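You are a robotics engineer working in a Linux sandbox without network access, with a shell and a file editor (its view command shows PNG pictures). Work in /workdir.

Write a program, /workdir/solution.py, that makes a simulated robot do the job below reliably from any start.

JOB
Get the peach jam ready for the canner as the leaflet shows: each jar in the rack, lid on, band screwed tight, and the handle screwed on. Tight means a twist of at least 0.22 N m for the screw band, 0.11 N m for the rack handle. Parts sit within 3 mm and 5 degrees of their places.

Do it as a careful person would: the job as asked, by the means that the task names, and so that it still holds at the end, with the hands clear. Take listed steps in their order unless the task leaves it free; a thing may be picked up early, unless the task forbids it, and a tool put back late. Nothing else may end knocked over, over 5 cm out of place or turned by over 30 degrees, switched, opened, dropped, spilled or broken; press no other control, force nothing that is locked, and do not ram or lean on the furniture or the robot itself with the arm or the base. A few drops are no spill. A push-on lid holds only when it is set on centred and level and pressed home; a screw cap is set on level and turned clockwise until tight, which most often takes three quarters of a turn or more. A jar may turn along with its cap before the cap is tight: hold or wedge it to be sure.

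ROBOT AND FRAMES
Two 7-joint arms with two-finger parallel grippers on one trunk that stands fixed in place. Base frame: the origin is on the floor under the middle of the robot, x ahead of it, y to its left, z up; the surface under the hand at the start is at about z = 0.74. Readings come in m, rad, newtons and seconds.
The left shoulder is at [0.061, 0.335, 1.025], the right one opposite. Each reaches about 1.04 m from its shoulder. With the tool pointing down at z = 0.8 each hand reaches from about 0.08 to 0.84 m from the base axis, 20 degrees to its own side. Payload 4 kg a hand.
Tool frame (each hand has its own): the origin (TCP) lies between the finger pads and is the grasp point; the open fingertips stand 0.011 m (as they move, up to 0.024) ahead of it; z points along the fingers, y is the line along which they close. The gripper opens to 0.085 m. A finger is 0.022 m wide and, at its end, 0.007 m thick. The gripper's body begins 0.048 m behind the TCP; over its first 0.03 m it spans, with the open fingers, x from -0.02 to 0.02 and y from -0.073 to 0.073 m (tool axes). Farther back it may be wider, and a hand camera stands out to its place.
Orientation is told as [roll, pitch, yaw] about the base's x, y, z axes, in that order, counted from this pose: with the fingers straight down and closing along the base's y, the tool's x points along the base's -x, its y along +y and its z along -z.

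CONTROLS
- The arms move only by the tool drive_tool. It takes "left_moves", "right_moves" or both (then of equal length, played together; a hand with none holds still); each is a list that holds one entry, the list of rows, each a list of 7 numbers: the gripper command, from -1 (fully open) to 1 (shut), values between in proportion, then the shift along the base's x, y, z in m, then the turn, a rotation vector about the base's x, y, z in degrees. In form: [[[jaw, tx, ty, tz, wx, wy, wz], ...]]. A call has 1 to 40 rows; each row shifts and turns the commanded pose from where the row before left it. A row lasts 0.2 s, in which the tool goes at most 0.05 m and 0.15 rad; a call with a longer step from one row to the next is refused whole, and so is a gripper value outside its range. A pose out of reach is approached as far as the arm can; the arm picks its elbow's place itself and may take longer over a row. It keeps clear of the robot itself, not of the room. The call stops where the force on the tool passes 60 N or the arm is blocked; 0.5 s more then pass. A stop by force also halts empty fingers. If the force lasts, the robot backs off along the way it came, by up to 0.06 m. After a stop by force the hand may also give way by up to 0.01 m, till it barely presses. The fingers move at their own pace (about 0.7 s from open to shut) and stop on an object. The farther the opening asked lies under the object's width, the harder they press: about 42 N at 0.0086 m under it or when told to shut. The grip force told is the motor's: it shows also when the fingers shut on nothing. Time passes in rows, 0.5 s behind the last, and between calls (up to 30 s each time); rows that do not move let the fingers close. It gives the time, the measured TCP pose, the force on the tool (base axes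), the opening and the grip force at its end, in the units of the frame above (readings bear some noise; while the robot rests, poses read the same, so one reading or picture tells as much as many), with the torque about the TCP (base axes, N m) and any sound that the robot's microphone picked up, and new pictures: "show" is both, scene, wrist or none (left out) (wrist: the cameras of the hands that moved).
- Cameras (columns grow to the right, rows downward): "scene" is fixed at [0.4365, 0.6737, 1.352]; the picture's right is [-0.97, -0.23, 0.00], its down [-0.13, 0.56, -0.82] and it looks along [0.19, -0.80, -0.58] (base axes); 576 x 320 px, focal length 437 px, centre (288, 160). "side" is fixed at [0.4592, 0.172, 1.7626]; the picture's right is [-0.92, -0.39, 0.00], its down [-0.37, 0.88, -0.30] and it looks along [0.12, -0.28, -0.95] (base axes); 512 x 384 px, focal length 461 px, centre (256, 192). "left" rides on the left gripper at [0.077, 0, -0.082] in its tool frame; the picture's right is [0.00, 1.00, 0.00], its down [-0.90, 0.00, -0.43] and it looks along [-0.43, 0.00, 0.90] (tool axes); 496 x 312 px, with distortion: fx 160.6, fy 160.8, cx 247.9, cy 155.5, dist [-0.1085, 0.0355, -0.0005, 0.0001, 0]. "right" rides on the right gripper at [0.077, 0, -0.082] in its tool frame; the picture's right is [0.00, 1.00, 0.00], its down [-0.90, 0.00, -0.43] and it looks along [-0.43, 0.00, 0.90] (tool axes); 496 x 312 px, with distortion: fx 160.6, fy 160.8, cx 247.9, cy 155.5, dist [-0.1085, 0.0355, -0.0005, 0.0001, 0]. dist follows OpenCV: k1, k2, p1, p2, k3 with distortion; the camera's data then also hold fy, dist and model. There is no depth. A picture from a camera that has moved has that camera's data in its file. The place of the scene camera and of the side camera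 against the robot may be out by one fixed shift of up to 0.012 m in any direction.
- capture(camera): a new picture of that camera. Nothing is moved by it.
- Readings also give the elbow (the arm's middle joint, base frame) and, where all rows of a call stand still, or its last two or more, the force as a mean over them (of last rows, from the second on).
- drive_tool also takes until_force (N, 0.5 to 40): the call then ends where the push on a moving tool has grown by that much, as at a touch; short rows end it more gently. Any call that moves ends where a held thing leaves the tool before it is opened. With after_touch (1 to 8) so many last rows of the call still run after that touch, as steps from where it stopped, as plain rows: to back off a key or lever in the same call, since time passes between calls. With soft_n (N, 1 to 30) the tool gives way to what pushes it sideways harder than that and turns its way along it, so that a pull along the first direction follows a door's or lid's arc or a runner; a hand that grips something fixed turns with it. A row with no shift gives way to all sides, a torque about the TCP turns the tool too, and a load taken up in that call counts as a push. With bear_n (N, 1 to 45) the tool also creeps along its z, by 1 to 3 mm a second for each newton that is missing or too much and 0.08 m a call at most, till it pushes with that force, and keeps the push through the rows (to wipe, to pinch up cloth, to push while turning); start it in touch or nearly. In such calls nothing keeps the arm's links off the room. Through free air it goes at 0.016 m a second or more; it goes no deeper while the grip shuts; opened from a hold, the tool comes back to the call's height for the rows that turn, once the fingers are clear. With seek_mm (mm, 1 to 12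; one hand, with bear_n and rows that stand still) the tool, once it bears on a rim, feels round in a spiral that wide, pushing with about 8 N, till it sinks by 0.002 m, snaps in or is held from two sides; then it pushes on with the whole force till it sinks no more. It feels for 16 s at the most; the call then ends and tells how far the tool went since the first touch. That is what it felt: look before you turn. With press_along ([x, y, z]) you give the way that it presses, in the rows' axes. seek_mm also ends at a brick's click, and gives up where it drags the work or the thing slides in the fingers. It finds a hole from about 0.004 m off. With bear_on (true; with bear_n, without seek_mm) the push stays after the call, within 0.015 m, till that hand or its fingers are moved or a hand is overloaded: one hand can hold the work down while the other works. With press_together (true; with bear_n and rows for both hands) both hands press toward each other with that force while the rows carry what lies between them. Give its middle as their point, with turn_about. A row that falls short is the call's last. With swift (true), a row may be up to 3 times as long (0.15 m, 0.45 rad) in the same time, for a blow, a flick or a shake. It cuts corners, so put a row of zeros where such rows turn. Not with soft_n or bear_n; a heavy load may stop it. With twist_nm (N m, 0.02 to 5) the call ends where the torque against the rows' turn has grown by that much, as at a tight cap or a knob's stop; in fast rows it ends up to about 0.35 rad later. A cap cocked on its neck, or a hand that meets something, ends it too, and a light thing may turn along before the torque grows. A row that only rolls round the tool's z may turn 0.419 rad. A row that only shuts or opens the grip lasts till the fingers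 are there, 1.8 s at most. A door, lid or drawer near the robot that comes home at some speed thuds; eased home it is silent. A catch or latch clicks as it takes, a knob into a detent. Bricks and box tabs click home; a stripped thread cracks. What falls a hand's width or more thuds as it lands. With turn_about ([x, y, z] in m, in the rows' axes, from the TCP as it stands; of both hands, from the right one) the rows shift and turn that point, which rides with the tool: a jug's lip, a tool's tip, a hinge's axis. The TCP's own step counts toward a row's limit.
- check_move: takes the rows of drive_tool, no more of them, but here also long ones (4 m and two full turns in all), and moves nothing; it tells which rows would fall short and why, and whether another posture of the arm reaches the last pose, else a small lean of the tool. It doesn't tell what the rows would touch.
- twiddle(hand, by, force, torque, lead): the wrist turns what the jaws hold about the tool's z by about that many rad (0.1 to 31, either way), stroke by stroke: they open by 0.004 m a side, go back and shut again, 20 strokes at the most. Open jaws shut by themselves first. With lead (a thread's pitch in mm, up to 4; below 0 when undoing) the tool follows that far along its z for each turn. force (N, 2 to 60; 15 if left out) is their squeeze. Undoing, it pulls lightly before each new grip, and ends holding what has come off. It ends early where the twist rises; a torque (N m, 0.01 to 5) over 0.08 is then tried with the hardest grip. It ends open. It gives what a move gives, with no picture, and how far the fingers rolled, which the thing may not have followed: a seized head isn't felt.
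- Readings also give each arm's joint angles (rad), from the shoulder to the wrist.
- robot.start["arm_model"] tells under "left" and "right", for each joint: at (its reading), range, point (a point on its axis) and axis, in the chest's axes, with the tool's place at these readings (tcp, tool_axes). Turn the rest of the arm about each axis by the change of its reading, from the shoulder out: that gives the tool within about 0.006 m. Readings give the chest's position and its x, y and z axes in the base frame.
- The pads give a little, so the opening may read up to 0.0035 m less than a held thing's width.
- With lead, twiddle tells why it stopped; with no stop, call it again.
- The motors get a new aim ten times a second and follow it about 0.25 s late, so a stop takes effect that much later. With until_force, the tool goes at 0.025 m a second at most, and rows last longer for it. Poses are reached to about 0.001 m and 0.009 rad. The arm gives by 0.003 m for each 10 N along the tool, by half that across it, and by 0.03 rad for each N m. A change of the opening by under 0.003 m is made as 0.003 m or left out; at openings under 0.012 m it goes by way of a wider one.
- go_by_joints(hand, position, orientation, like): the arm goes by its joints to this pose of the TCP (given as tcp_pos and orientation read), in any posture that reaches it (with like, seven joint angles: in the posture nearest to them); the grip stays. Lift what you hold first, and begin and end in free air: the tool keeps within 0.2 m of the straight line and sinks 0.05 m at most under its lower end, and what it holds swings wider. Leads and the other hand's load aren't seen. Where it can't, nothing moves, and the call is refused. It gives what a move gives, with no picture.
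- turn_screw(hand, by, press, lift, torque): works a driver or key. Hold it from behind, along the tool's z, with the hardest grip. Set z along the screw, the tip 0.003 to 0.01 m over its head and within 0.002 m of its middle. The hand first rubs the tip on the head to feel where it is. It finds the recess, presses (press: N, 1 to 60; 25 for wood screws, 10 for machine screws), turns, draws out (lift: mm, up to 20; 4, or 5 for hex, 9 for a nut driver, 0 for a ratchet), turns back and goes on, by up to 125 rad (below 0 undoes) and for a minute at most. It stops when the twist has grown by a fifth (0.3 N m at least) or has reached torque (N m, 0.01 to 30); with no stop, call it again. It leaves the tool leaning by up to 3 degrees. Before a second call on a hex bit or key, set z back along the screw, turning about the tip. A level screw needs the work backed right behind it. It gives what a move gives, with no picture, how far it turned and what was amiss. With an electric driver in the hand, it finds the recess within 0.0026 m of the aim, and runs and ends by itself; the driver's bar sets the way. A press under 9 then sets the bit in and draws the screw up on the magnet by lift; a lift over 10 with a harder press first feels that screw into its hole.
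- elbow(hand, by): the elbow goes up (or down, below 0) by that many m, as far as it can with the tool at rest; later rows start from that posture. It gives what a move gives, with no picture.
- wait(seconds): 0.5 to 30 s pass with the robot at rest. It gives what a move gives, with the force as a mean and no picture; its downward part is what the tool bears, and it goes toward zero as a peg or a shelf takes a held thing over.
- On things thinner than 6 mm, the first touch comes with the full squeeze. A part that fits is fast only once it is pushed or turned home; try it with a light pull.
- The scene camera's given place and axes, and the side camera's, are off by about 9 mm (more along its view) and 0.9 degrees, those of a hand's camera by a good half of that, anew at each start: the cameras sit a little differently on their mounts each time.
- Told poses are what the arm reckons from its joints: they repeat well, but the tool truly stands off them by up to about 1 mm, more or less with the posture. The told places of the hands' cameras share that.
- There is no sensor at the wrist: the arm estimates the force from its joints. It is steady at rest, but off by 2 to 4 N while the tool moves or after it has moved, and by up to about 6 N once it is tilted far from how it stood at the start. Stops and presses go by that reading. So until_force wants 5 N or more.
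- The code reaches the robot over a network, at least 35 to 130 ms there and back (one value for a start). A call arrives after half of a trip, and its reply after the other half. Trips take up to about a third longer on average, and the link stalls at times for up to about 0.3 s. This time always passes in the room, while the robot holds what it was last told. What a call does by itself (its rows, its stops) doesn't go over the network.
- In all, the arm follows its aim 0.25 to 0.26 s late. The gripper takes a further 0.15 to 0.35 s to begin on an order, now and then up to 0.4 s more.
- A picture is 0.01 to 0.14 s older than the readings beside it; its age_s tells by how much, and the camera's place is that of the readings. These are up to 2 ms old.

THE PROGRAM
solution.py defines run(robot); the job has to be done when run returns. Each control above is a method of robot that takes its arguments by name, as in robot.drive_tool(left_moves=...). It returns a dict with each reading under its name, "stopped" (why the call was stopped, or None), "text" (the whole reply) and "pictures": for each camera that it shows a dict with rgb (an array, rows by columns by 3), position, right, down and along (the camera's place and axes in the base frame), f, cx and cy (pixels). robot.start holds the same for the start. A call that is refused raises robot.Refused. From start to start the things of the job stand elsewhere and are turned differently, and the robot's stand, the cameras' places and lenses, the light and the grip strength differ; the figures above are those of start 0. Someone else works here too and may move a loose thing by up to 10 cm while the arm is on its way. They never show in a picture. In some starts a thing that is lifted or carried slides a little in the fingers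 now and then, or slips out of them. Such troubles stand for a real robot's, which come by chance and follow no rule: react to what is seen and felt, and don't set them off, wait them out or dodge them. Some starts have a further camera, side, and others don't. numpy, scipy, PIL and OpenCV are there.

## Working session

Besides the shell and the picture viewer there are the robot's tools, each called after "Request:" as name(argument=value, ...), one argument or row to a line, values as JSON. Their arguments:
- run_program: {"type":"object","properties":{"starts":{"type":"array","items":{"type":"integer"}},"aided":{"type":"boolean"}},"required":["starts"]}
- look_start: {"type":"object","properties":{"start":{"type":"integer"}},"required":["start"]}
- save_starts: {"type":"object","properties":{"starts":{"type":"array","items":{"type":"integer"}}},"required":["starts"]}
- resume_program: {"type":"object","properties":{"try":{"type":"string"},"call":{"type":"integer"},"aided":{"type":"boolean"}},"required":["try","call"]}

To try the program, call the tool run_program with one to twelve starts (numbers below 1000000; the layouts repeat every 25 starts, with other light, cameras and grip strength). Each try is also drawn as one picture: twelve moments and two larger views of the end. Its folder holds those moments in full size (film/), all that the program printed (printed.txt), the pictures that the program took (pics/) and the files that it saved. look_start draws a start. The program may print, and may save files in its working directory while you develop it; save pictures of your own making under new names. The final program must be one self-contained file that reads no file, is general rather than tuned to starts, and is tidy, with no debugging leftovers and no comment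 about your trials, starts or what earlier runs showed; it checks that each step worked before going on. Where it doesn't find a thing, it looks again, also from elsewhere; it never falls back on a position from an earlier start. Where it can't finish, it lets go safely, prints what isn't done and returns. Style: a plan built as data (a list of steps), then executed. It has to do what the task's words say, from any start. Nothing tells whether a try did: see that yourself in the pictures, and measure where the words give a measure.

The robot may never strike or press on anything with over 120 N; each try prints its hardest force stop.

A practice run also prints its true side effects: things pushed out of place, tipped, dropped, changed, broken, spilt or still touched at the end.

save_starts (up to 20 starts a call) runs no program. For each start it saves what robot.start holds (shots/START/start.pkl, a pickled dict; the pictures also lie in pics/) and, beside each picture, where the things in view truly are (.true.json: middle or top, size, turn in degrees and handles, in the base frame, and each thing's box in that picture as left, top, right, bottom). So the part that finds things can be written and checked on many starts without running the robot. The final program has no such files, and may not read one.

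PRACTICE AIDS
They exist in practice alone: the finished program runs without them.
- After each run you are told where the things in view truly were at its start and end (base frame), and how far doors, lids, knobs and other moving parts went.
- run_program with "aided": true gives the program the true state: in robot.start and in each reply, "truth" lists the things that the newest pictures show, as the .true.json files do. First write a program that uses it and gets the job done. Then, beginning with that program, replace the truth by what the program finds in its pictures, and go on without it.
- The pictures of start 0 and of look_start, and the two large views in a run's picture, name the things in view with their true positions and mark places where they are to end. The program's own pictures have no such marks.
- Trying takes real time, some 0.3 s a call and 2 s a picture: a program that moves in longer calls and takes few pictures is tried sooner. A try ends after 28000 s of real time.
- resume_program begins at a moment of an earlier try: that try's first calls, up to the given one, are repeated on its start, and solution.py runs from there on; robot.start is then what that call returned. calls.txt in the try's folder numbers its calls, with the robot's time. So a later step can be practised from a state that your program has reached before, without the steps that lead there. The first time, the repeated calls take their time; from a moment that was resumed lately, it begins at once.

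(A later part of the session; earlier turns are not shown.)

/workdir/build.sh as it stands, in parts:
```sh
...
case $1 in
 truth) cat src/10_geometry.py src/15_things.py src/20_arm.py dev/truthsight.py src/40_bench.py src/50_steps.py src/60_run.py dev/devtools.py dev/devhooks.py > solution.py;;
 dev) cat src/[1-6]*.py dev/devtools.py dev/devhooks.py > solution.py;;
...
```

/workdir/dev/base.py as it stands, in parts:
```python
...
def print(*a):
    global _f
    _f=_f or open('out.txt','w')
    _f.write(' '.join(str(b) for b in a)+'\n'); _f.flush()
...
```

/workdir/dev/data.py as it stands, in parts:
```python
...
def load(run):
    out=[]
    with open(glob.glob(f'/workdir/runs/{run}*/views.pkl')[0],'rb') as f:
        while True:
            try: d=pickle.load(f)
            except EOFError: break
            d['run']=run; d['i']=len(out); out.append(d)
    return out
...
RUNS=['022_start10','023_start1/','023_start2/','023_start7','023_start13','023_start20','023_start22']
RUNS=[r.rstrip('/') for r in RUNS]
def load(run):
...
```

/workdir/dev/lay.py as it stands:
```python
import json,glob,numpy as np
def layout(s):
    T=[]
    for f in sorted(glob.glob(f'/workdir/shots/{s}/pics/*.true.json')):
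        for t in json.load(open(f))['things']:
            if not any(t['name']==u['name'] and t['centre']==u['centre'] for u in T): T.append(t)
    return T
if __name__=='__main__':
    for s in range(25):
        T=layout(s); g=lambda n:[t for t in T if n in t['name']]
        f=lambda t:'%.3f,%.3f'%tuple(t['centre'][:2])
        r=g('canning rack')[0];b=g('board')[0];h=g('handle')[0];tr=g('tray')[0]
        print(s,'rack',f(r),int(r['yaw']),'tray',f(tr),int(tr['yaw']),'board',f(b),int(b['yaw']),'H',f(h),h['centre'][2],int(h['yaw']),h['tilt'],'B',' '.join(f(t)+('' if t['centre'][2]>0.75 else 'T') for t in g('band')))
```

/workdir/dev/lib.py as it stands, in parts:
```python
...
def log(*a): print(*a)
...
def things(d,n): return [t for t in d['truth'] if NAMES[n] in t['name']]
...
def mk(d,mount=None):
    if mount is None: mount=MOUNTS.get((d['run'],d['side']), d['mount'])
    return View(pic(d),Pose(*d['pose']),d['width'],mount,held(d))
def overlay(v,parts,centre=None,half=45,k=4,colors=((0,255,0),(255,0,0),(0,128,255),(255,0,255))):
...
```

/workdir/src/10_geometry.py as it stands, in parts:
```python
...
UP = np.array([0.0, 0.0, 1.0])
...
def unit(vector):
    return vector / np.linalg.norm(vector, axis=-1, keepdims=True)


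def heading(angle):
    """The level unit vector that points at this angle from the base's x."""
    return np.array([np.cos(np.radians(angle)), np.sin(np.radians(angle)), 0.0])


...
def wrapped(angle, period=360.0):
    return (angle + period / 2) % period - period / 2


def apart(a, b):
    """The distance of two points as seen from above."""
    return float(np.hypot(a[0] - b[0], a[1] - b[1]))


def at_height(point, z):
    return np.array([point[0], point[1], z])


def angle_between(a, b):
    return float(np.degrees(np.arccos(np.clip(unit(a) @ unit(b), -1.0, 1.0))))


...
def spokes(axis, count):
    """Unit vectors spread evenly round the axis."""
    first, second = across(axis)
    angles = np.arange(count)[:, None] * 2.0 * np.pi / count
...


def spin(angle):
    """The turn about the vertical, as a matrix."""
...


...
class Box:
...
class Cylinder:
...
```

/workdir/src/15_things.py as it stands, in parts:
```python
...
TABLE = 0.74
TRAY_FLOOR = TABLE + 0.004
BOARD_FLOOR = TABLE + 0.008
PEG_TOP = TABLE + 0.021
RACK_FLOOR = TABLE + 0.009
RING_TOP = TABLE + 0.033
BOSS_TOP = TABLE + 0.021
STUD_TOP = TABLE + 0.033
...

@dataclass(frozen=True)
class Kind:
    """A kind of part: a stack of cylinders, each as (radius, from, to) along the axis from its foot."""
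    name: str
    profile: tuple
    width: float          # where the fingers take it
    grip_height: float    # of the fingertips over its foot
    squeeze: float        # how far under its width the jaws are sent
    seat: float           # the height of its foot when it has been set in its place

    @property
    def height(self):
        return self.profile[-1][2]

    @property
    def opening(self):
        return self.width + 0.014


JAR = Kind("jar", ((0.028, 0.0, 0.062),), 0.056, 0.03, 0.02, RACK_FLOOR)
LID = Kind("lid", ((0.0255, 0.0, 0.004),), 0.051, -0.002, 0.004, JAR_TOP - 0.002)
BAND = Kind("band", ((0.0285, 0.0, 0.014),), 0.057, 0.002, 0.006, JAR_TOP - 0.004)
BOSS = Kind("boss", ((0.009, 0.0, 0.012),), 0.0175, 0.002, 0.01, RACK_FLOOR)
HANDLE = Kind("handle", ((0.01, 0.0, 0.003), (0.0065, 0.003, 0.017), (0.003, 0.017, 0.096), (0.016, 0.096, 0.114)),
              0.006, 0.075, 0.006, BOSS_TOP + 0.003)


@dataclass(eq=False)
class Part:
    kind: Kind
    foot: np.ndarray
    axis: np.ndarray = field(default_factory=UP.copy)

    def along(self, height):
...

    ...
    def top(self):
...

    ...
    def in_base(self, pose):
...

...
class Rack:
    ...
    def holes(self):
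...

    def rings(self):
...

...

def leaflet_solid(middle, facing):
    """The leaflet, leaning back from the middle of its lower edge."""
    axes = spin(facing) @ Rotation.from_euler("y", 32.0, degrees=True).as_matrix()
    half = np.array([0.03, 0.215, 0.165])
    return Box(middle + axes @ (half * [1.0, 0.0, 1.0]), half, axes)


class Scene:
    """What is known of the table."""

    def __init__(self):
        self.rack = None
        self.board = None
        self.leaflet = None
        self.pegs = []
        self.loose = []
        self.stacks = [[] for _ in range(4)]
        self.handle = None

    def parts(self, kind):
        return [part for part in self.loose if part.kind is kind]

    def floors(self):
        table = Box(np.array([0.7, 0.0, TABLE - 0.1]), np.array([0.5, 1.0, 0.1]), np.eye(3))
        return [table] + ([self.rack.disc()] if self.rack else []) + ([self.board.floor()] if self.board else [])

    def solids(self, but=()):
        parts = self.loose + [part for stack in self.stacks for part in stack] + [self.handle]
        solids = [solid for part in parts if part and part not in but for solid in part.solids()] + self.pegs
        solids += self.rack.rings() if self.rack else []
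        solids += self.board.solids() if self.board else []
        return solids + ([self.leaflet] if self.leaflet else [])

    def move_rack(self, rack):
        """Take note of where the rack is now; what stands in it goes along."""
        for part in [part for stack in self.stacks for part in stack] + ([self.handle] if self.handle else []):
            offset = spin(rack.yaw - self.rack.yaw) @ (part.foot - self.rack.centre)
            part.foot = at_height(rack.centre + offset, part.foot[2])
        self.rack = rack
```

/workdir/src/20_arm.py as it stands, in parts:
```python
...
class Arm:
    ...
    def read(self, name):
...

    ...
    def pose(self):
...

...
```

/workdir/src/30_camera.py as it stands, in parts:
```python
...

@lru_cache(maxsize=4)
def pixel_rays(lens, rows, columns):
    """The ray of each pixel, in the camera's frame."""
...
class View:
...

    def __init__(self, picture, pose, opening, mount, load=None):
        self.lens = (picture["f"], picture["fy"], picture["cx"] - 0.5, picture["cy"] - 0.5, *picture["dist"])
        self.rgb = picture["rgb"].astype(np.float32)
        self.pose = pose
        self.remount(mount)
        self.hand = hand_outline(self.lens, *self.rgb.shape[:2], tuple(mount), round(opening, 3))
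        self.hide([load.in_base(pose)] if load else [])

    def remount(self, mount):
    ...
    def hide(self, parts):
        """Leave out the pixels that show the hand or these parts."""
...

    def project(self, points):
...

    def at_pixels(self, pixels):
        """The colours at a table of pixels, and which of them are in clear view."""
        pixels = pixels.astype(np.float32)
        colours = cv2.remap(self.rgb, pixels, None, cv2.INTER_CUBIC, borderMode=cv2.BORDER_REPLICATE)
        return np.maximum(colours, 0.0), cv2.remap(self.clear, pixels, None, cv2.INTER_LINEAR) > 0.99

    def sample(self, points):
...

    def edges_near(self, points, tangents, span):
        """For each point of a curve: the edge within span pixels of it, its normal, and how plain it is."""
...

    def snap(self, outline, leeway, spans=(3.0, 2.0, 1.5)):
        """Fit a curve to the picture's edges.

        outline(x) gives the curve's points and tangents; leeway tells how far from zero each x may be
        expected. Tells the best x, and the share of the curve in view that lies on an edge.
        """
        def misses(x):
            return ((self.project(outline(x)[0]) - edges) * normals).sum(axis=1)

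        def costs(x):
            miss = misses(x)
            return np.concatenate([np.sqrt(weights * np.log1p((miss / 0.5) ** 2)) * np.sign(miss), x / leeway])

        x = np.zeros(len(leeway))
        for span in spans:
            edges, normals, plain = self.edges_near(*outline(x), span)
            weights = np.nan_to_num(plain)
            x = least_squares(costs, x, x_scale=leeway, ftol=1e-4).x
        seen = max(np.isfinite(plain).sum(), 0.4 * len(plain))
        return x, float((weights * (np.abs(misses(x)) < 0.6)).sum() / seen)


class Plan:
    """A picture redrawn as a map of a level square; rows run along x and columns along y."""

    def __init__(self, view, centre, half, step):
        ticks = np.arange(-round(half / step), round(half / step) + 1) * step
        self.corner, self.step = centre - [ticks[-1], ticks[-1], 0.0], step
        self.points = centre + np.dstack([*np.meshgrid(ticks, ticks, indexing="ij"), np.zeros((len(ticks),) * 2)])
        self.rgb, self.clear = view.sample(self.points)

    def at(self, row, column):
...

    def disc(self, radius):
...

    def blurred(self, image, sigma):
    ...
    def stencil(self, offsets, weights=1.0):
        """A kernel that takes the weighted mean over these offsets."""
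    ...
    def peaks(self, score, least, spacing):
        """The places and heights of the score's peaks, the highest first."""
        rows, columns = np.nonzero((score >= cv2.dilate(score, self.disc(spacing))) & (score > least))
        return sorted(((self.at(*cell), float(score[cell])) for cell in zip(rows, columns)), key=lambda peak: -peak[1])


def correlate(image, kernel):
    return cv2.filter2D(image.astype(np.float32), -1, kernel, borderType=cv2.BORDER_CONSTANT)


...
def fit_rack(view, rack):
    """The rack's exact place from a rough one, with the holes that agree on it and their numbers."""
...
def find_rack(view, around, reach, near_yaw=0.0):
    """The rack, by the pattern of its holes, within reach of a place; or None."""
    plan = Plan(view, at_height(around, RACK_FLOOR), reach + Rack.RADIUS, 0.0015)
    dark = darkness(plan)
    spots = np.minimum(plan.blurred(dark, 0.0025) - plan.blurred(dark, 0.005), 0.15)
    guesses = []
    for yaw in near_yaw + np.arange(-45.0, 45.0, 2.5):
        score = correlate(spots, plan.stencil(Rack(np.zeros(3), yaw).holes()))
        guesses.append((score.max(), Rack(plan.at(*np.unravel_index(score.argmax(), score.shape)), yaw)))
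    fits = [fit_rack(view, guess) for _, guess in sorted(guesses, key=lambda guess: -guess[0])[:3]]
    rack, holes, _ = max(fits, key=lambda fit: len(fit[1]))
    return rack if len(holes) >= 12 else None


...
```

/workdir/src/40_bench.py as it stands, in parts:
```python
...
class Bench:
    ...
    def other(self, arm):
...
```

View /workdir/v/a.png

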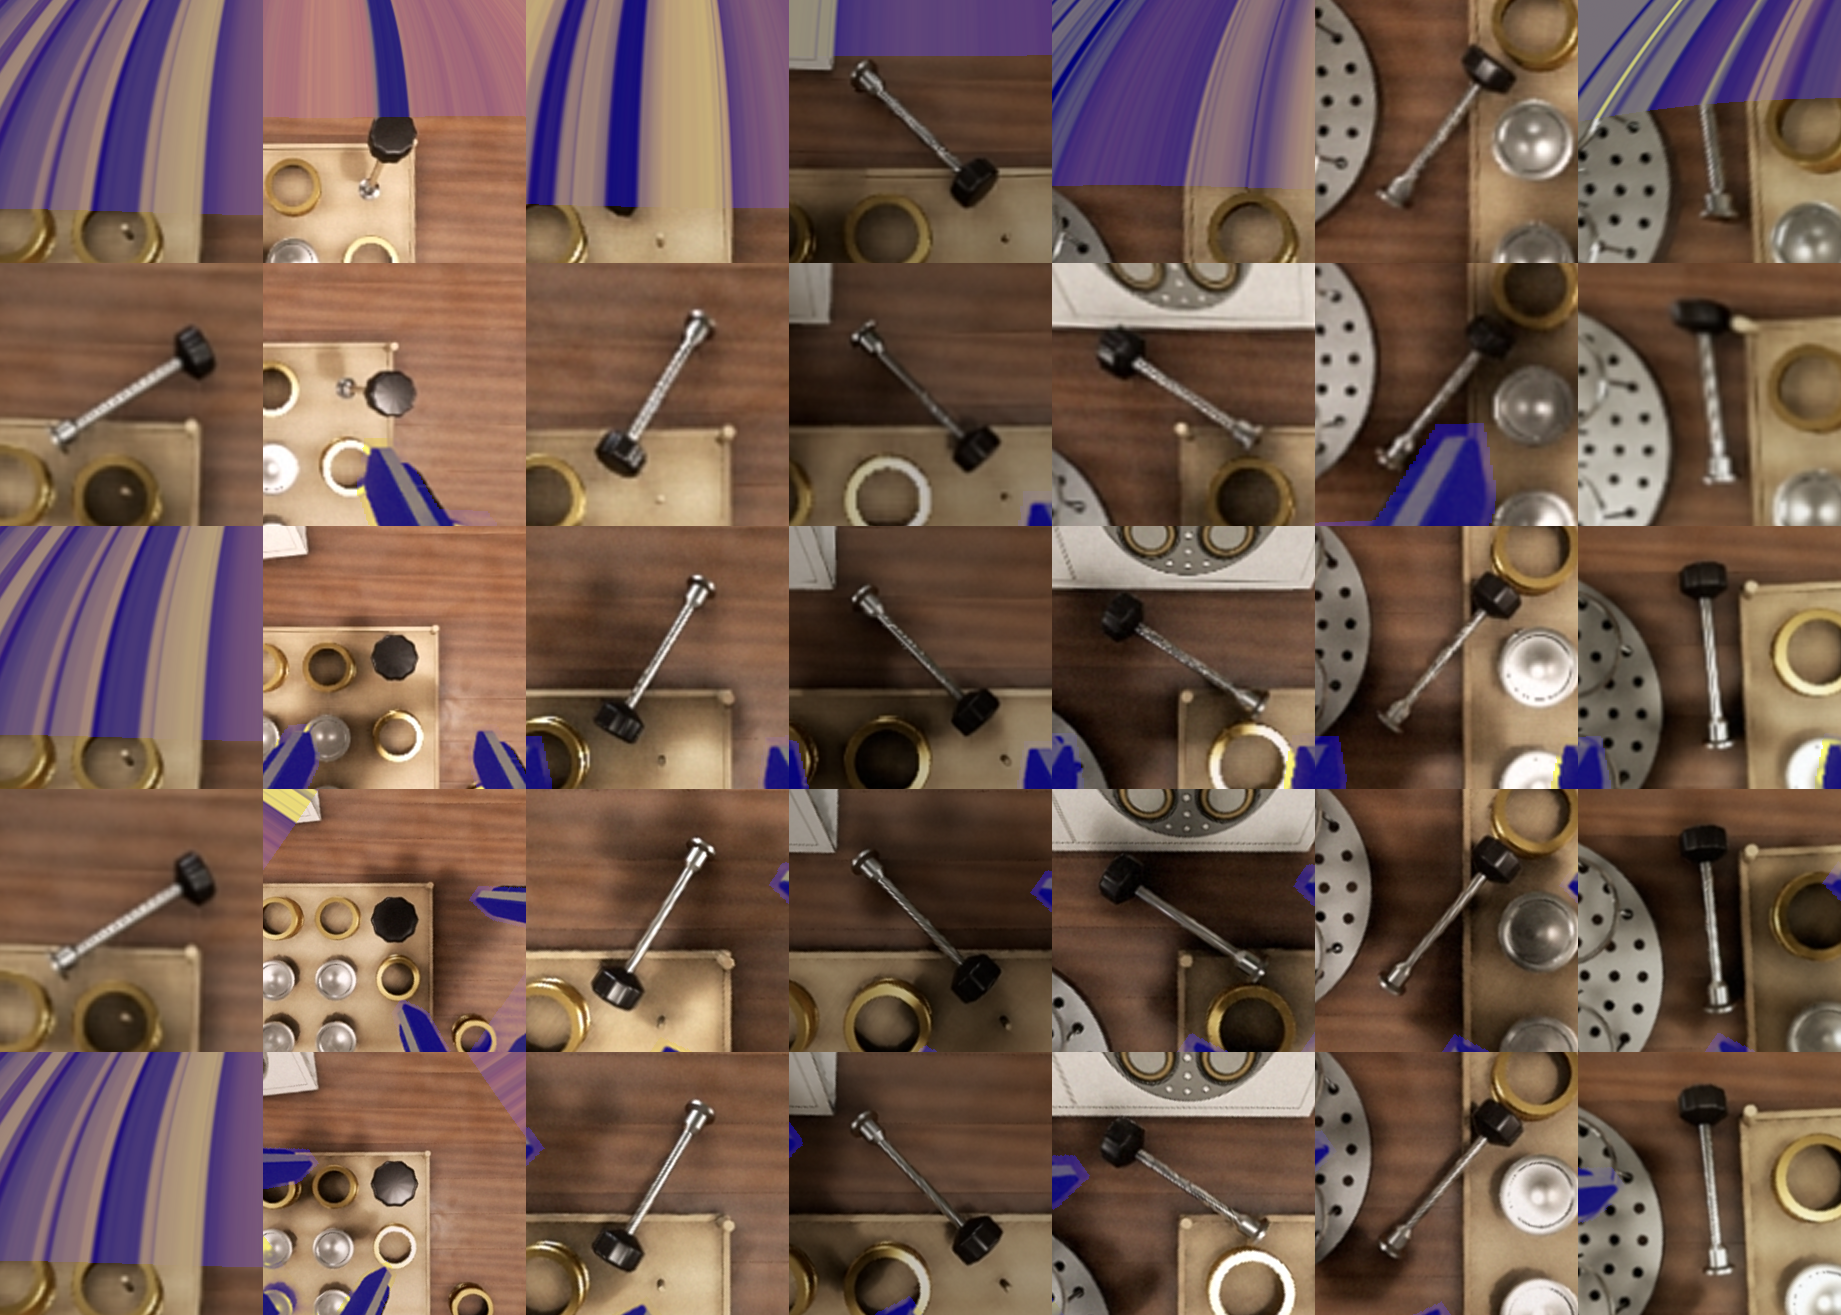

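```bash
cd /workdir/dev && python3 - <<'E'
from lay import *
S=set()
for s in range(25):
    T=layout(s); g=lambda n:[t for t in T if n in t['name']]
    b=g('board')[0]; a=np.radians(b['yaw']+90); R=np.array([[np.cos(a),-np.sin(a)],[np.sin(a),np.cos(a)]])
    f=lambda t:tuple(np.round((np.array(t['centre'][:2])-b['centre'][:2])@R/0.078,1)+0.0)
    S.add(str(sorted((float(x),float(y)) for x,y in map(f,g('flat')))))
    tr=g('tray')[0]; r=g('canning rack')[0]
    S.add(str(set(t['foot_top_z'][0] for t in g('flat')+g('jam jar')+g('canning rack'))))
    print(s,'gap tray',round(tr['centre'][1]-0.095-r['centre'][1]-0.096,3),'gap board',round(r['centre'][1]-0.096-b['centre'][1]-0.125,3),tr['centre'][:2],tr['yaw'],end=' | ')
print(S)
E
cd /workdir && python3 - <<'E'
p='src/15_things.py'; s=open(p).read()
a=s.index('@dataclass\nclass Board'); b=s.index('def leaflet_solid')
s=s[:a]+'''@dataclass
class Board:
    centre: np.ndarray
    yaw: float

    HALF = 0.125
    PITCH = 0.078

    def cell(self, ahead, left):
        return self.centre + spin(self.yaw) @ [ahead * self.PITCH, left * self.PITCH, 0.0]

    def pegs(self):
        """Where the lids rest."""
        return [self.cell(ahead, left) for ahead, left in product((-1, 0), (0, 1))]

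    def covers(self, point):
        return bool(np.abs((point - self.centre) @ spin(self.yaw))[:2].max() < self.HALF)

    def floor(self):
        return Box(at_height(self.centre, TABLE), np.array([self.HALF, self.HALF, BOARD_FLOOR - TABLE]), spin(self.yaw))

    def solids(self):
        """The rim, the corner posts, the lids' pegs and the handle's pin."""
        sides = [self.yaw + 90.0 * k for k in range(4)]
        rim = [Box(at_height(self.centre + 0.1225 * heading(side), TABLE),
                   np.array([0.0025, self.HALF, BOARD_RIM - TABLE]), spin(side)) for side in sides]
        posts = [Cylinder.standing(self.centre + 0.1715 * heading(side + 45.0), 0.0045, TABLE, TABLE + 0.026)
                 for side in sides]
        pegs = [Cylinder.standing(peg, 0.013, TABLE, PEG_TOP) for peg in self.pegs()]
        return rim + posts + pegs + [Cylinder.standing(self.cell(1, -1), 0.002, TABLE, PEG_TOP)]


'''+s[b:]
s=s.replace("PEG_TOP = TABLE + 0.021\n","BOARD_RIM = TABLE + 0.013\nPEG_TOP = TABLE + 0.021\n")
s=s.replace('''BOSS = Kind("boss", ((0.009, 0.0, 0.012),), 0.0175, 0.002, 0.01, RACK_FLOOR)''','''STUD = Kind("stud", ((0.003, 0.0, STUD_TOP - BOSS_TOP),), 0.006, 0.0025, 0.006, BOSS_TOP)''')
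a=s.index('class Scene')
s=s[:a]+'''class Scene:
    """What is known of the table."""

    def __init__(self):
        self.rack = None
        self.board = None
        self.leaflet = None
        self.loose = []
        self.stacks = [[] for _ in range(4)]
        self.mounted = []

    def parts(self, kind):
        return [part for part in self.loose if part.kind is kind]

    def placed(self):
        return [part for stack in self.stacks for part in stack] + self.mounted

    def missing(self, kind):
        """How many parts of this kind are neither in their places nor known to lie about."""
        return (1 if kind is HANDLE else 4) - sum(part.kind is kind for part in self.loose + self.placed())

    def floor_at(self, point):
        if self.rack and apart(point, self.rack.centre) < Rack.RADIUS:
            return RACK_FLOOR
        return BOARD_FLOOR if self.board and self.board.covers(point) else TABLE

    def rest_for(self, kind, point):
        """The height at which a loose part is likely to stand at this point."""
        if kind is LID and self.board and any(apart(point, peg) < 0.016 for peg in self.board.pegs()):
            return PEG_TOP
        return max(self.floor_at(point), TRAY_FLOOR if kind is JAR else TABLE)

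    def floors(self):
        table = Box(np.array([0.7, 0.0, TABLE - 0.1]), np.array([0.5, 1.0, 0.1]), np.eye(3))
        return [table] + ([self.rack.disc()] if self.rack else []) + ([self.board.floor()] if self.board else [])

    def solids(self, but=()):
        solids = [solid for part in self.loose + self.placed() if part not in but for solid in part.solids()]
        solids += self.rack.rings() if self.rack else []
        solids += self.board.solids() if self.board else []
        return solids + ([self.leaflet] if self.leaflet else [])

    def move_rack(self, rack):
        """Take note of where the rack is now; what stands in it goes along."""
        for part in self.placed():
            offset = spin(rack.yaw - self.rack.yaw) @ (part.foot - self.rack.centre)
            part.foot = at_height(rack.centre + offset, part.foot[2])
        self.rack = rack
'''
open(p,'w').write(s)

p='src/30_camera.py'; s=open(p).read()
s=s.replace("def __init__(self, picture, pose, opening, mount, load=None):","def __init__(self, picture, pose, opening, mount):")
s=s.replace("        self.hide([load.in_base(pose)] if load else [])\n","        self.hide([])\n")
s=s.replace('''    def at_pixels(self''','''    def onto(self, point, z):
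        """Where the ray through a point meets this height."""
        return self.place + (point - self.place) * (z - self.place[2]) / (point[2] - self.place[2])

    def at_pixels(self''')
a=s.index('    def snap(self'); b=s.index('class Plan')
s=s[:a]+'''
def snap(views, outline, leeway, spans):
    """Fit a curve to the edges in some pictures, looking for them within ever smaller spans of pixels.

    outline(view, x) gives the curve's points and tangents; leeway tells how far from zero each x is
    expected. Tells the best x, and the share of the curve in view that then lies on an edge.
    """
    def misses(x):
        pixels = np.vstack([view.project(outline(view, x)[0]) for view in views])
        return ((pixels - edges) * normals).sum(axis=1)

    def costs(x):
        miss = misses(x)
        return np.concatenate([np.sqrt(weights * np.log1p((miss / 0.5) ** 2)) * np.sign(miss), x / leeway])

    x = np.zeros(len(leeway))
    for span in spans:
        edges, normals, plain = map(np.concatenate, zip(*[view.edges_near(*outline(view, x), span) for view in views]))
        weights = np.nan_to_num(plain)
        x = least_squares(costs, x, x_scale=leeway, ftol=1e-4).x
    in_view = max(np.isfinite(plain).sum(), 0.4 * len(plain))
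    return x, float((weights * (np.abs(misses(x)) < 0.6)).sum() / in_view)


'''+s[b:]
s=s.replace('''@lru_cache(maxsize=4)
def pixel_rays''','''def warmth(colour):
    """About 0.1 for metal and paper, 0.4 for wood and over 1 for jam."""
    return np.log((colour[..., 0] + 8.0) / (colour[..., 2] + 8.0))


@lru_cache(maxsize=4)
def pixel_rays''')
s=s.replace('''def correlate(image''','''    def best(self, scores):
        """Of pairs of a label and a map of scores: the highest score, its place and its label."""
        tops = [(float(score.max()), self.at(*np.unravel_index(score.argmax(), score.shape)), label)
                for label, score in scores]
        return sorted(tops, key=lambda top: -top[0])


def correlate(image''').replace('''-peak[1])


    def best''','''-peak[1])

    def best''').replace('"""Of pairs of a label and a map of scores: the highest score, its place and its label."""','"""For pairs of a label and a map of scores: each top score, its place and its label; the highest first."""')
s=s.replace('''    guesses = []
    for yaw in near_yaw + np.arange(-45.0, 45.0, 2.5):
        score = correlate(spots, plan.stencil(Rack(np.zeros(3), yaw).holes()))
        guesses.append((score.max(), Rack(plan.at(*np.unravel_index(score.argmax(), score.shape)), yaw)))
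    fits = [fit_rack(view, guess) for _, guess in sorted(guesses, key=lambda guess: -guess[0])[:3]]
''','''    guesses = plan.best((yaw, correlate(spots, plan.stencil(Rack(np.zeros(3), yaw).holes())))
                        for yaw in near_yaw + np.arange(-45.0, 45.0, 2.5))
    fits = [fit_rack(view, Rack(centre, yaw)) for _, centre, yaw in guesses[:3]]
''')
open(p,'w').write(s)
E
cat > src/32_parts.py <<'E'


# ---------------------------------------------------------------------------
# Seeing the board and the leaflet
# ---------------------------------------------------------------------------

def square_outline(half, yaw):
    """Points on the sides of a level square round the origin, and the outward normals there."""
    steps = np.linspace(-0.92, 0.92, 40)[:, None] * half
    sides = [yaw + 90.0 * k for k in range(4)]
    return (np.vstack([half * heading(side) + steps * heading(side + 90.0) for side in sides]),
            np.repeat([heading(side) for side in sides], len(steps), axis=0))


def find_board(view, around, reach):
    """The board, by its square rim, within reach of a place; or None."""
    plan = Plan(view, at_height(around, BOARD_RIM), reach + Board.HALF, 0.0025)
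    grain = plan.grain(0.003)
    support, centre, yaw = plan.best((yaw, plan.support(grain, *square_outline(Board.HALF, yaw)))
                                     for yaw in np.arange(-45.0, 45.0, 2.5))[0]

    def outline(_, x):
        points, normals = square_outline(Board.HALF + x[3], yaw + x[2])
        return centre + [x[0], x[1], 0.0] + points, np.cross(UP, normals)

    x, _ = snap([view], outline, np.array([0.005, 0.005, 2.0, 0.001]), (2.0, 1.5))
    find_board.last = support, _
    return Board(centre + [x[0], x[1], 0.0], yaw + x[2]) if support > 0.6 else None


def find_leaflet(view, around, reach):
    """The leaflet, by its lower edge: a long line with wood before it and paper behind it; or None."""
    plan = Plan(view, at_height(around, TABLE), reach + LEAFLET_HALF, 0.003)
    grey = plan.rgb.mean(axis=2)
    paper = np.where((warmth(plan.rgb) < 0.28) & (grey > np.median(grey[plan.clear])), 1.0, -1.0) * plan.clear
    steps = np.linspace(-LEAFLET_HALF, LEAFLET_HALF, 140)[:, None]
    depths = np.array([-0.012, -0.008, -0.003, 0.003, 0.006, 0.009])

    def score(facing):
        offsets = np.vstack([depth * heading(facing) + steps * heading(facing + 90.0) for depth in depths])
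        return correlate(paper, plan.stencil(offsets, np.repeat(np.sign(depths), len(steps))))

    support, middle, facing = plan.best((facing, score(facing)) for facing in np.arange(-30.0, 31.0, 1.0))[0]
    find_leaflet.last = support, middle, facing
    return leaflet_solid(middle, facing) if support > 0.5 else None


# ---------------------------------------------------------------------------
# Seeing jars, lids and bands
# ---------------------------------------------------------------------------

# The circles that show on each kind, as (radius, height over the foot, degrees of arc round the far side).
RIMS = {JAR: ((0.0215, 0.0535, 360.0),),
        LID: ((0.0256, 0.003, 360.0),),
        BAND: ((0.0208, 0.014, 360.0), (0.0275, 0.0135, 220.0))}
GOOD_FIT = 0.45


def rim_outline(view, part, swell=0.0):
    """Points on the circles that show on a part, and the tangents there."""
    away = unit(np.cross(part.axis, np.cross(part.foot - view.place, part.axis)))
    points, tangents = [], []
    for radius, height, arc in RIMS[part.kind]:
        angles = np.radians(np.arange(2.5 - arc / 2, arc / 2, 5.0))[:, None]
        out = np.cos(angles) * away + np.sin(angles) * np.cross(part.axis, away)
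        points.append(part.along(height) + (radius + swell) * out)
        tangents.append(np.cross(part.axis, out))
    return np.vstack(points), np.vstack(tangents)


def rim_peaks(view, kind, foot, reach, least):
    """Upright parts that may stand within reach of a foot and level with it, each with its support."""
    middle = foot + UP * RIMS[kind][0][1]
    pixel = min(np.linalg.norm(middle - view.place) / view.lens[0], 0.0018)
    plan = Plan(view, middle, reach + kind.width / 2 + 0.003, max(0.5 * pixel, reach / 250.0))
    out = spokes(UP, 180)
    score = plan.support(plan.grain(0.8 * pixel), np.vstack([radius * out for radius, _, _ in RIMS[kind]]),
                         np.vstack([out for _ in RIMS[kind]]))
    return [(Part(kind, at_height(place, foot[2])), support)
            for place, support in plan.peaks(score, least, 0.004) if apart(place, foot) < reach]


def fit_upright(view, part):
    """An upright part of known height, fitted to the edges near it; and how well it fits."""
    def moved(x):
        return Part(part.kind, part.foot + [x[0], x[1], 0.0], part.axis)

    x, fit = snap([view], lambda _, x: rim_outline(view, moved(x), x[2]), np.array([0.005, 0.005, 0.0001]), (1.5, 1.2))
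    return moved(x), fit


def fit_free(view, part, sway):
    """A part of unknown height that may have tipped about the fingers' line, fitted to the edges near it."""
    def moved(x):
        axis = Rotation.from_rotvec(view.pose.axes[:, 1] * x[3], degrees=True).apply(part.axis)
        return Part(part.kind, part.top + x[:3] - axis * part.kind.height, axis)

    x, fit = snap([view], lambda _, x: rim_outline(view, moved(x)), np.array([0.005, 0.005, 0.005, sway]), (2.0, 1.5, 1.2))
    return moved(x), fit


def looks_like(view, part):
    """Whether the colours in and round its rim are those of this kind of part."""
    def tone(*radii):
        middle = part.along(RIMS[part.kind][0][1])
        colours, clear = view.sample(np.array([middle + radius * spokes(UP, 32) for radius in radii]))
        return (np.median(warmth(colours[clear])), np.median(colours[clear])) if clear.mean() > 0.3 else (np.nan, np.nan)

    inside, rim, around = tone(0.005, 0.01, 0.015), tone(0.023, 0.025), tone(0.034, 0.04)
    if part.kind is JAR:
        return inside[0] > 0.85 and inside[1] > 30.0
    if part.kind is LID:
        return inside[0] < 0.3 and abs(around[0] - inside[0]) > 0.12
    return not 0.0 < inside[0] < 0.25 and not (inside[0] > 0.85 and inside[1] > 30.0) and (rim[0] > 0.5 or rim[1] > 1.2 * inside[1])


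def see_parts(view, scene, around, reach):
    """The loose jars, lids and bands within reach of a place."""
    sightings = []
    for kind, level in ((JAR, TRAY_FLOOR), (LID, PEG_TOP - 0.006), (BAND, TRAY_FLOOR)):
        for part, support in rim_peaks(view, kind, at_height(around, level), reach, 0.5)[:16]:
            height = RIMS[kind][0][1]
            rest = scene.rest_for(kind, part.foot)
            part.foot = at_height(view.onto(part.along(height), rest + height), rest)
            if scene.is_open_table(part.foot) and view.place[2] - rest > 0.7 * apart(view.place, part.foot):
                part, fit = fit_upright(view, part)
                if fit > GOOD_FIT - 0.1 and looks_like(view, part):
                    sightings.append((support + fit, part))
    parts = []
    for _, part in sorted(sightings, key=lambda sighting: -sighting[0]):
        if all(apart(part.foot, other.foot) > 0.045 for other in parts):
            parts.append(part); part.q = _
    return parts


def measure(view, part, within=0.004):
    """A part that should be about here, as the picture shows it; or None."""
    guesses = [part] + [guess for guess, _ in rim_peaks(view, part.kind, part.foot, within, 0.35)]
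    seen, fit = max((fit_upright(view, guess) for guess in guesses),
                    key=lambda entry: entry[1] - 20.0 * apart(entry[0].foot, part.foot))
    measure.fit = fit
    return seen if fit > GOOD_FIT and apart(seen.foot, part.foot) < within else None


def measure_freely(view, part):
    """A part near the fingers that may also be higher or lower than thought, or tipped; or None."""
    steady, steady_fit = fit_upright(view, part)
    guesses = [steady]
    if steady_fit < 0.6:
        for rise in (0.0, -0.005, 0.005, -0.01):
            guesses += [guess for guess, _ in rim_peaks(view, part.kind, part.foot + UP * rise, 0.015, 0.3)[:2]]
    free, fit = max((fit_free(view, guess, 5.0) for guess in guesses), key=lambda entry: entry[1])
    measure_freely.last = steady_fit, fit, free.foot - steady.foot, angle_between(free.axis, steady.axis)
    if steady_fit > max(fit - 0.08, GOOD_FIT):
        return steady
    return free if fit > GOOD_FIT else None


# ---------------------------------------------------------------------------
# Seeing the handle
# ---------------------------------------------------------------------------

KNOB_MIDDLE = 0.105


def handle_outline(view, handle, shown):
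    """Points on the handle's outline and the tangents there: the sides of its pieces, and its two ends."""
    points, tangents = [], []
    for radius, low, high in HANDLE.profile:
        sight = handle.along((low + high) / 2) - view.place
        side = unit(np.cross(handle.axis, sight))
        heights = np.arange(low + 0.003, high - 0.002, 0.002)[:, None]
        for sign in (-1.0, 1.0):
            points.append(handle.along(heights) + sign * radius * side)
            tangents.append(np.tile(handle.axis, (len(heights), 1)))
        if radius > 0.008:
            outward = np.cross(side, handle.axis) * np.sign(-sight @ handle.axis)
            angles = np.radians(np.arange(-80.0, 81.0, 10.0))[:, None]
            for height, sign in ((low, -1.0), (high, 1.0)):
                out = sign * np.cos(angles) * outward + np.sin(angles) * side
                points.append(handle.along(height) + (radius - 0.001) * out)
                tangents.append(np.cross(handle.axis, out))
    return np.vstack(points)[shown], np.vstack(tangents)[shown]


def fit_handle(views, handle, leeway, spans=(3.0, 2.0, 1.5)):
    """The handle, fitted to the edges near it, and how well it fits.

    The leeway is that of a shift along the base's x, y and z, then of a turn about them.
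    """
    def moved(x):
        axis = Rotation.from_rotvec(x[3:], degrees=True).apply(handle.axis)
        return Part(HANDLE, handle.along(HANDLE.grip_height) + x[:3] - axis * HANDLE.grip_height, axis)

    def unhidden(view):
        """Which points of the outline are not behind the knob."""
        rays, knob = handle_outline(view, handle, ...)[0] - view.place, handle.along(KNOB_MIDDLE) - view.place
        behind = (rays @ handle.axis < knob @ handle.axis - 0.012) & (np.linalg.norm(rays, axis=1) > np.linalg.norm(knob))
        return ~(behind & (np.linalg.norm(np.cross(unit(rays), knob), axis=1) < 0.018))

    shown = {view: unhidden(view) for view in views}
    x, fit = snap(views, lambda view, x: handle_outline(view, moved(x), shown[view]), np.array(leeway), spans)
    return moved(x), fit


def shaft_support(view, handle):
    """The share of the shaft that shows as a strip of bare metal."""
    heights = np.linspace(0.004, 0.088, 22)[:, None]
    side = unit(np.cross(handle.axis, handle.foot - view.place))
    colours, clear = view.sample(np.array([handle.along(heights) + offset * side for offset in (0.0, -0.01, 0.01)]))
    middle, *sides = warmth(colours)
    return float((np.clip((np.minimum(*sides) - middle) / 0.12, 0.0, 1.0) * clear.all(axis=0)).mean())


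def find_handle(view, scene, around, reach):
    """The handle, by its black knob and its bare shaft, within reach of a place; or None."""
    plan = Plan(view, at_height(around, TABLE + 0.016), reach + 0.03, 0.002)
    grey = plan.rgb.mean(axis=2)
    black = (grey < 0.6 * np.median(grey[plan.clear])) & (warmth(plan.rgb) < 0.3) & plan.clear
    sightings = []
    for spot, _ in plan.peaks(plan.blurred(black, 0.006) - plan.blurred(black, 0.02), 0.25, 0.012)[:10]:
        floor = scene.floor_at(spot)
        knob = view.onto(spot, floor + 0.016)
        axes = [heading(angle) * 0.998 + UP * 0.06 for angle in range(0, 360, 2)]
        lying = max((Part(HANDLE, knob - axis * KNOB_MIDDLE, axis) for axis in axes), key=lambda guess: shaft_support(view, guess))
        floor = scene.floor_at(view.onto(spot, TRAY_FLOOR + KNOB_MIDDLE))
        standing = Part(HANDLE, at_height(view.onto(spot, floor + KNOB_MIDDLE), floor))
        for guess, leeway in ((lying, (0.005, 0.005, 0.0005, 0.5, 0.5, 3.0)), (standing, (0.005, 0.005, 0.0001, 0.02, 0.02, 0.02))):
            if scene.is_open_table(guess.along(0.05), margin=0.0) and (guess is standing or shaft_support(view, guess) > 0.4):
                sightings.append(fit_handle([view], guess, leeway))
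    handle, fit = max(sightings, key=lambda sighting: sighting[1], default=(None, 0.0))
    find_handle.last = sorted([round(s[1], 2) for s in sightings])[::-1][:3], handle and shaft_support(view, handle)
    return handle if fit > GOOD_FIT else None
E
python3 - <<'E'
p='/workdir/src/15_things.py'; s=open(p).read()
s=s.replace('''def leaflet_solid''','''LEAFLET_HALF = 0.21


def leaflet_solid''').replace("np.array([0.03, 0.215, 0.165])","np.array([0.03, LEAFLET_HALF + 0.005, 0.165])")
s=s.replace('''    def floor_at(self''','''    def is_open_table(self, point, margin=0.015):
        """Whether a loose thing may lie at this point: on the table, and neither in the rack nor on the leaflet."""
        if self.leaflet:
            ahead, aside, _ = (at_height(point, TABLE) - self.leaflet.centre) @ self.leaflet.axes
            if ahead > -self.leaflet.half[0] and abs(aside) < self.leaflet.half[1] + 0.05:
                return False
        return 0.3 < point[0] < 1.0 and abs(point[1]) < 0.65 and apart(point, self.rack.centre) > Rack.RADIUS + margin

    def floor_at(self''')
open(p,'w').write(s)
E
cd dev && sed -i "s/,mount,held(d))/,mount)/" lib.py && cat > t8.py <<'E'
from lib import *
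import sys
def scene_for(r,D):
    sc=Scene(); T=things(D[0],'rack')[0]; sc.rack=Rack(at_height(T['centre'],RACK_FLOOR),wrapped(T['yaw'],90))
    sc.leaflet=find_leaflet(mk(D[0]),sc.rack.centre+[0.15,0,0],0.1); print(r,'leaflet',find_leaflet.last,find_leaflet.last[1]-sc.rack.centre)
    return sc
if __name__=='__main__':
  for r in RUNS:
    D=load(r); sc=scene_for(r,D)
    TB=sum([things(d,'board') for d in D],[])[0]; TH=sum([things(d,'handle') for d in D],[])[0]
    for d in D[:1]+[d for d in D if 'survey' in d['tag']][:4][::-1]:
        v=mk(d); c0=v.onto(v.place+v.axes[:,2],TABLE); t0=time.time()
        b=find_board(v,c0,0.2); t1=time.time()
        if b: sc.board=b
        ps=see_parts(v,sc,c0,0.32); t2=time.time()
        h=find_handle(v,sc,c0,0.32)
        out=[]
        for p in ps:
            e=min([apart(t['centre'],p.foot) for t in things(d,p.kind.name)] or [9])
            out.append('%s%.0f(%.1f)'%(p.kind.name[0],e*1e3,p.q) + ('' if e<0.01 else str(p.foot)))
        print('  ',d['i'],'board',np.round(find_board.last,2),b and (((b.centre-TB['centre'])[:2]*1e3).round(1),round(b.yaw-TB['yaw']-90,1)),' '.join(sorted(out)),'H',find_handle.last,h and ((h.along(0.057)-TH['centre'])*1e3).round(0),'t %.1f %.1f %.1f'%(t1-t0,t2-t1,time.time()-t2))
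E
python3 t8.py
```

```text
0 gap tray 0.023 gap board 0.056 [0.645, 0.195] -90.0 | 1 gap tray 0.049 gap board 0.037 [0.594, 0.248] -93.0 | 2 gap tray 0.039 gap board 0.05 [0.644, 0.301] -91.0 | 3 gap tray 0.043 gap board 0.045 [0.555, 0.35] -90.0 | 4 gap tray 0.032 gap board 0.056 [0.605, 0.25] -90.0 | 5 gap tray 0.028 gap board 0.062 [0.547, 0.202] -88.0 | 6 gap tray 0.029 gap board 0.058 [0.648, 0.249] -93.0 | 7 gap tray 0.036 gap board 0.052 [0.555, 0.25] -90.0 | 8 gap tray 0.047 gap board 0.041 [0.605, 0.35] -90.0 | 9 gap tray 0.044 gap board 0.039 [0.645, 0.348] -81.0 | 10 gap tray 0.042 gap board 0.049 [0.655, 0.4] -90.0 | 11 gap tray 0.064 gap board 0.024 [0.642, 0.4] -85.0 | 12 gap tray 0.026 gap board 0.062 [0.605, 0.2] -90.0 | 13 gap tray 0.04 gap board 0.044 [0.65, 0.246] -85.0 | 14 gap tray 0.032 gap board 0.056 [0.655, 0.35] -90.0 | 15 gap tray 0.061 gap board 0.03 [0.64, 0.203] -90.0 | 16 gap tray 0.033 gap board 0.055 [0.605, 0.35] -90.0 | 17 gap tray 0.049 gap board 0.051 [0.655, 0.198] -90.0 | 18 gap tray 0.063 gap board 0.037 [0.651, 0.395] -89.0 | 19 gap tray 0.027 gap board 0.056 [0.655, 0.25] -90.0 | 20 gap tray 0.024 gap board 0.064 [0.655, 0.25] -90.0 | 21 gap tray 0.044 gap board 0.044 [0.555, 0.25] -90.0 | 22 gap tray 0.036 gap board 0.057 [0.643, 0.346] -84.0 | 23 gap tray 0.048 gap board 0.04 [0.605, 0.3] -90.0 | 24 gap tray 0.037 gap board 0.052 [0.611, 0.304] -91.0 | {'{0.761, 0.744, 0.74}', '[(-1.0, 0.0), (-1.0, 1.0), (0.0, 0.0), (0.0, 1.0)]'}
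022_start10 leaflet (0.6321429014205933, array([0.863, 0.167, 0.74 ]), np.float64(-5.0)) [ 0.159  0.    -0.009]
   0 board [0.81 0.88] (array([0.9, 3.3]), np.float64(0.7)) b3(1.6) b4(1.5) j2(1.8) j2(1.8) l1(1.5) l1(1.6) l2(1.4) l2(1.7) H ([0.43, 0.4, 0.33], 0.44005897641181946) None t 0.4 1.0 1.3
   14 board [0.78 0.87] (array([ 0.4, -0.9]), np.float64(0.2)) b0(1.5) b0(1.9) b1(1.6) b1(1.6) l0(1.5) l0(1.6) l0(1.6) H ([0.69, 0.22, 0.16], 1.0) [ 3.  1. -4.] t 0.4 0.9 0.4
   13 board [0.88 0.95] (array([-0.2, -1.3]), np.float64(0.4)) b0(1.8) b1(1.4) b1(1.5) l1(1.5) l1(1.5) l1(1.5) l3(1.5) H ([0.29, 0.29, 0.28], 0.32744887471199036) None t 0.4 1.0 1.1
   7 board [0.55 0.6 ] None b2(1.5) j1(1.5) j1(1.8) j14(1.3)[0.6165 0.3421 0.744 ] j2(1.5) l1(1.6) l2(1.6) H ([0.41, 0.38, 0.36], 0.0) None t 0.4 0.8 1.2
   6 board [0.54 0.52] None j1(1.7) j1(1.8) j2(1.5) j2(1.7) l2(1.4) H ([0.34, 0.31, 0.29], 0.2952505052089691) None t 0.4 0.8 1.3
023_start1 leaflet (1.0, array([ 0.807, -0.016,  0.74 ]), np.float64(6.0)) [ 0.159 -0.024 -0.009]
   0 board [0.43 0.42] None b7(1.6) j0(1.6) j1(1.7) j1(1.7) j1(1.8) l19(1.4)[ 0.5306 -0.1895  0.74  ] l21(1.4)[ 0.6124 -0.193   0.74  ] l284(1.0)[0.3829 0.0663 0.74  ] H ([0.37, 0.37, 0.35], 0.0) None t 0.4 0.8 1.4
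   14 board [0.75 0.85] (array([0.4, 0.6]), np.float64(0.1)) b0(1.6) b0(1.9) b1(1.7) l0(1.5) l1(1.3) l1(1.5) l1(1.6) l141(1.3)[ 0.6875 -0.3711  0.748 ] H ([0.3, 0.15], 0.033070292323827744) None t 0.3 0.7 0.3
   13 board [0.83 0.9 ] (array([-0.5,  0.3]), np.float64(0.2)) b1(1.5) b1(1.6) b1(1.8) b1(1.9) b118(1.1)[ 0.7516 -0.3526  0.74  ] l1(1.4) l1(1.6) l1(1.6) l1(1.7) H ([0.36, 0.34, 0.33], 0.0745949000120163) None t 0.4 0.8 1.2
   7 board [0.6  0.71] None j0(1.7) j0(1.8) j1(1.7) j1(1.8) H ([0.39, 0.37, 0.36], 0.06890089809894562) None t 0.4 0.6 1.3
   6 board [0.5  0.38] None j1(1.7) j1(1.8) j2(1.8) l360(1.8)[0.5368 0.1882 0.74  ] H ([0.38, 0.36, 0.34], 0.20814499258995056) None t 0.4 0.7 0.9
023_start2 leaflet (0.973809540271759, array([0.864, 0.134, 0.74 ]), np.float64(2.0)) [ 0.141  0.063 -0.009]
   0 board [0.72 0.78] (array([0.2, 3.1]), np.float64(0.3)) b2(1.5) j1(1.4) j1(1.5) j2(1.4) j2(1.5) l0(1.6) l1(1.6) H ([0.44, 0.35, 0.32], 0.3676391839981079) None t 0.4 0.9 2.0
   14 board [0.81 0.89] (array([ 0.1, -1.1]), np.float64(0.1)) b1(1.3) b1(1.5) b1(1.8) b7(1.1) l0(1.5) l0(1.6) l1(1.4) H ([0.72, 0.16, 0.13], 1.0) [-0. -1.  3.] t 0.4 0.8 0.4
   13 board [0.89 0.93] (array([-1., -1.]), np.float64(0.0)) b0(1.6) b1(1.4) b1(1.6) b1(1.9) l0(1.5) l1(1.4) l1(1.5) l1(1.6) H ([0.28, 0.27, 0.25], 0.17894835770130157) None t 0.4 0.9 0.9
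   7 board [0.59 0.54] None j1(1.7) j12(1.3)[0.6045 0.3362 0.744 ] j2(1.4) H ([0.3, 0.3, 0.29], 0.062711201608181) None t 0.4 0.7 1.5
   6 board [0.49 0.54] None j1(1.5) j1(1.5) j1(1.6) j1(1.8) H ([0.37, 0.36, 0.32], 0.4545454680919647) None t 0.4 0.6 1.5
023_start7 leaflet (1.0, array([ 0.764, -0.004,  0.74 ]), np.float64(-1.0)) [ 0.141 -0.027 -0.009]
   0 board [0.49 0.65] None b7(1.7) j1(1.4) j2(1.5) j2(1.8) j2(1.9) l19(1.7)[ 0.5618 -0.1909  0.74  ] l22(1.6)[ 0.4787 -0.1921  0.74  ] H ([0.41, 0.36, 0.35], 0.19312849640846252) None t 0.4 0.9 1.2
   14 board [0.64 0.89] (array([ 1. , -0.9]), np.float64(-0.0)) b1(1.5) b1(1.8) b1(1.9) b1(1.9) l1(1.5) l1(1.7) H ([0.13, 0.11, 0.1], 0.06906387954950333) None t 0.4 0.8 0.5
   13 board [0.81 0.91] (array([-0.4, -1. ]), np.float64(0.0)) b1(1.7) b1(1.7) b1(1.9) b1(1.9) l0(1.5) l0(1.6) l1(1.4) l1(1.7) H ([0.55, 0.32, 0.2], 1.0) [-1. -0.  3.] t 0.4 0.8 0.8
   7 board [0.61 0.46] (array([ 73.8, 280.4]), np.float64(-0.6)) j0(1.8) j2(1.9) j28(1.5)[0.5379 0.2079 0.744 ] j29(1.4)[0.5379 0.2859 0.744 ] H ([0.46, 0.39, 0.38], 0.49563178420066833) [-141.  609.   -5.] t 0.4 0.6 0.9
   6 board [0.47 0.35] None b393(1.0)[0.4993 0.1938 0.74  ] j0(1.9) j1(1.9) j1(1.9) H ([0.43, 0.3, 0.29], 0.014261976815760136) None t 0.4 0.6 1.1
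023_start13 leaflet (0.5369048118591309, array([0.86 , 0.108, 0.74 ]), np.float64(0.0)) [ 0.165  0.093 -0.009]
   0 board [0.47 0.56] None j0(1.5) j1(1.6) j1(1.7) j2(1.6) l23(1.4)[ 0.5846 -0.1949  0.74  ] l23(1.5)[ 0.6667 -0.1947  0.74  ] H ([0.47, 0.37, 0.33], 0.1933872103691101) [-250.  391.   -4.] t 0.4 0.8 1.5
   14 board [0.72 0.91] (array([ 0.1, -0.5]), np.float64(-0.2)) b0(1.3) b1(1.6) b1(1.7) b2(1.5) l0(1.4) l0(1.5) l1(1.3) l3(1.3) H ([0.7, 0.32, 0.32], 1.0) [ 4.  4. -4.] t 0.4 0.8 0.3
   13 board [0.84 0.94] (array([-1. , -2.2]), np.float64(-0.2)) b2(1.9) b3(1.5) b3(1.6) b3(1.6) l1(1.4) l1(1.5) l2(1.5) l2(1.6) H ([0.37, 0.37, 0.29], 0.10897169262170792) None t 0.4 1.0 0.7
   7 board [0.67 0.39] (array([ 63.3, 279.3]), np.float64(0.2)) j0(1.7) j1(1.7) j1(1.8) j2(1.5) H ([0.44, 0.4, 0.36], 0.4662812054157257) None t 0.4 0.7 1.4
   6 board [0.55 0.57] None j1(1.7) j1(1.7) j1(1.8) j1(1.8) H ([0.3, 0.29, 0.27], 0.08328769356012344) None t 0.4 0.7 1.2
023_start20 leaflet (0.6011905074119568, array([0.859, 0.041, 0.74 ]), np.float64(6.0)) [ 0.165  0.006 -0.009]
   0 board [0.41 0.25] None j2(1.6) j2(1.7) j2(1.7) j2(1.8) l21(1.5)[ 0.6672 -0.1934  0.74  ] l22(1.5)[ 0.5847 -0.1937  0.74  ] H ([0.69, 0.51, 0.33], 1.0) [ 6. -9. -5.] t 0.4 0.8 1.6
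   14 board [0.8 0.9] (array([0.9, 0.5]), np.float64(0.3)) b1(1.6) b1(1.7) b1(1.9) b2(1.9) l0(1.4) l1(1.5) l2(1.4) l3(1.4) H ([0.6, 0.27, 0.25], 0.8181818127632141) [0. 1. 3.] t 0.4 0.9 0.4
   13 board [0.78 0.89] (array([0.4, 0.4]), np.float64(0.2)) b0(1.5) b1(1.7) b1(1.9) l1(1.4) l1(1.5) l1(1.6) l1(1.6) H ([0.3, 0.27, 0.26], 0.36283838748931885) None t 0.4 0.9 1.0
   7 board [0.67 0.78] (array([309.2, 348.7]), np.float64(7.3)) j0(1.9) j1(1.9) j2(1.8) j3(1.8) H ([0.42, 0.41, 0.33], 0.0) None t 0.4 0.6 1.3
   6 board [0.53 0.62] None j1(1.8) j1(1.8) j2(1.7) j2(1.8) H ([0.4, 0.31, 0.27], 0.3772050142288208) None t 0.4 0.8 1.5
023_start22 leaflet (0.6797619462013245, array([0.856, 0.152, 0.74 ]), np.float64(7.0)) [ 0.147  0.033 -0.009]
   0 board [0.85 0.85] (array([-0.8,  1.6]), np.float64(0.1)) b2(1.5) b534(0.9)[0.5892 0.432  0.74  ] j1(1.5) j1(1.6) j1(1.7) l1(1.3) l1(1.4) l1(1.6) l1(1.6) H ([0.34, 0.33, 0.33], 0.5395958423614502) None t 0.5 1.0 2.2
   14 board [0.86 0.92] (array([ 1.2, -1.9]), np.float64(-0.4)) b1(1.4) b1(1.6) b2(1.5) l1(1.3) l2(1.3) l2(1.4) H ([0.72, 0.37, 0.23], 1.0) [ 0. -1. -1.] t 0.4 0.8 0.9
   13 board [0.91 0.95] (array([ 0.1, -2.3]), np.float64(-0.3)) b1(1.4) b1(1.5) b2(1.4) b2(1.6) l1(1.4) l1(1.4) l1(1.4) l2(1.3) H ([0.34, 0.34, 0.2], 0.1204896867275238) None t 0.4 1.1 0.8
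   7 board [0.6  0.47] None b9(1.3) j2(1.3) j2(1.4) j2(1.6) H ([0.37, 0.36, 0.36], 0.0) None t 0.5 0.6 1.5
   6 board [0.49 0.62] None j0(1.5) j0(1.5) j0(1.7) j1(1.5) H ([0.39, 0.34, 0.31], 0.3636363744735718) None t 0.5 0.8 1.4
```

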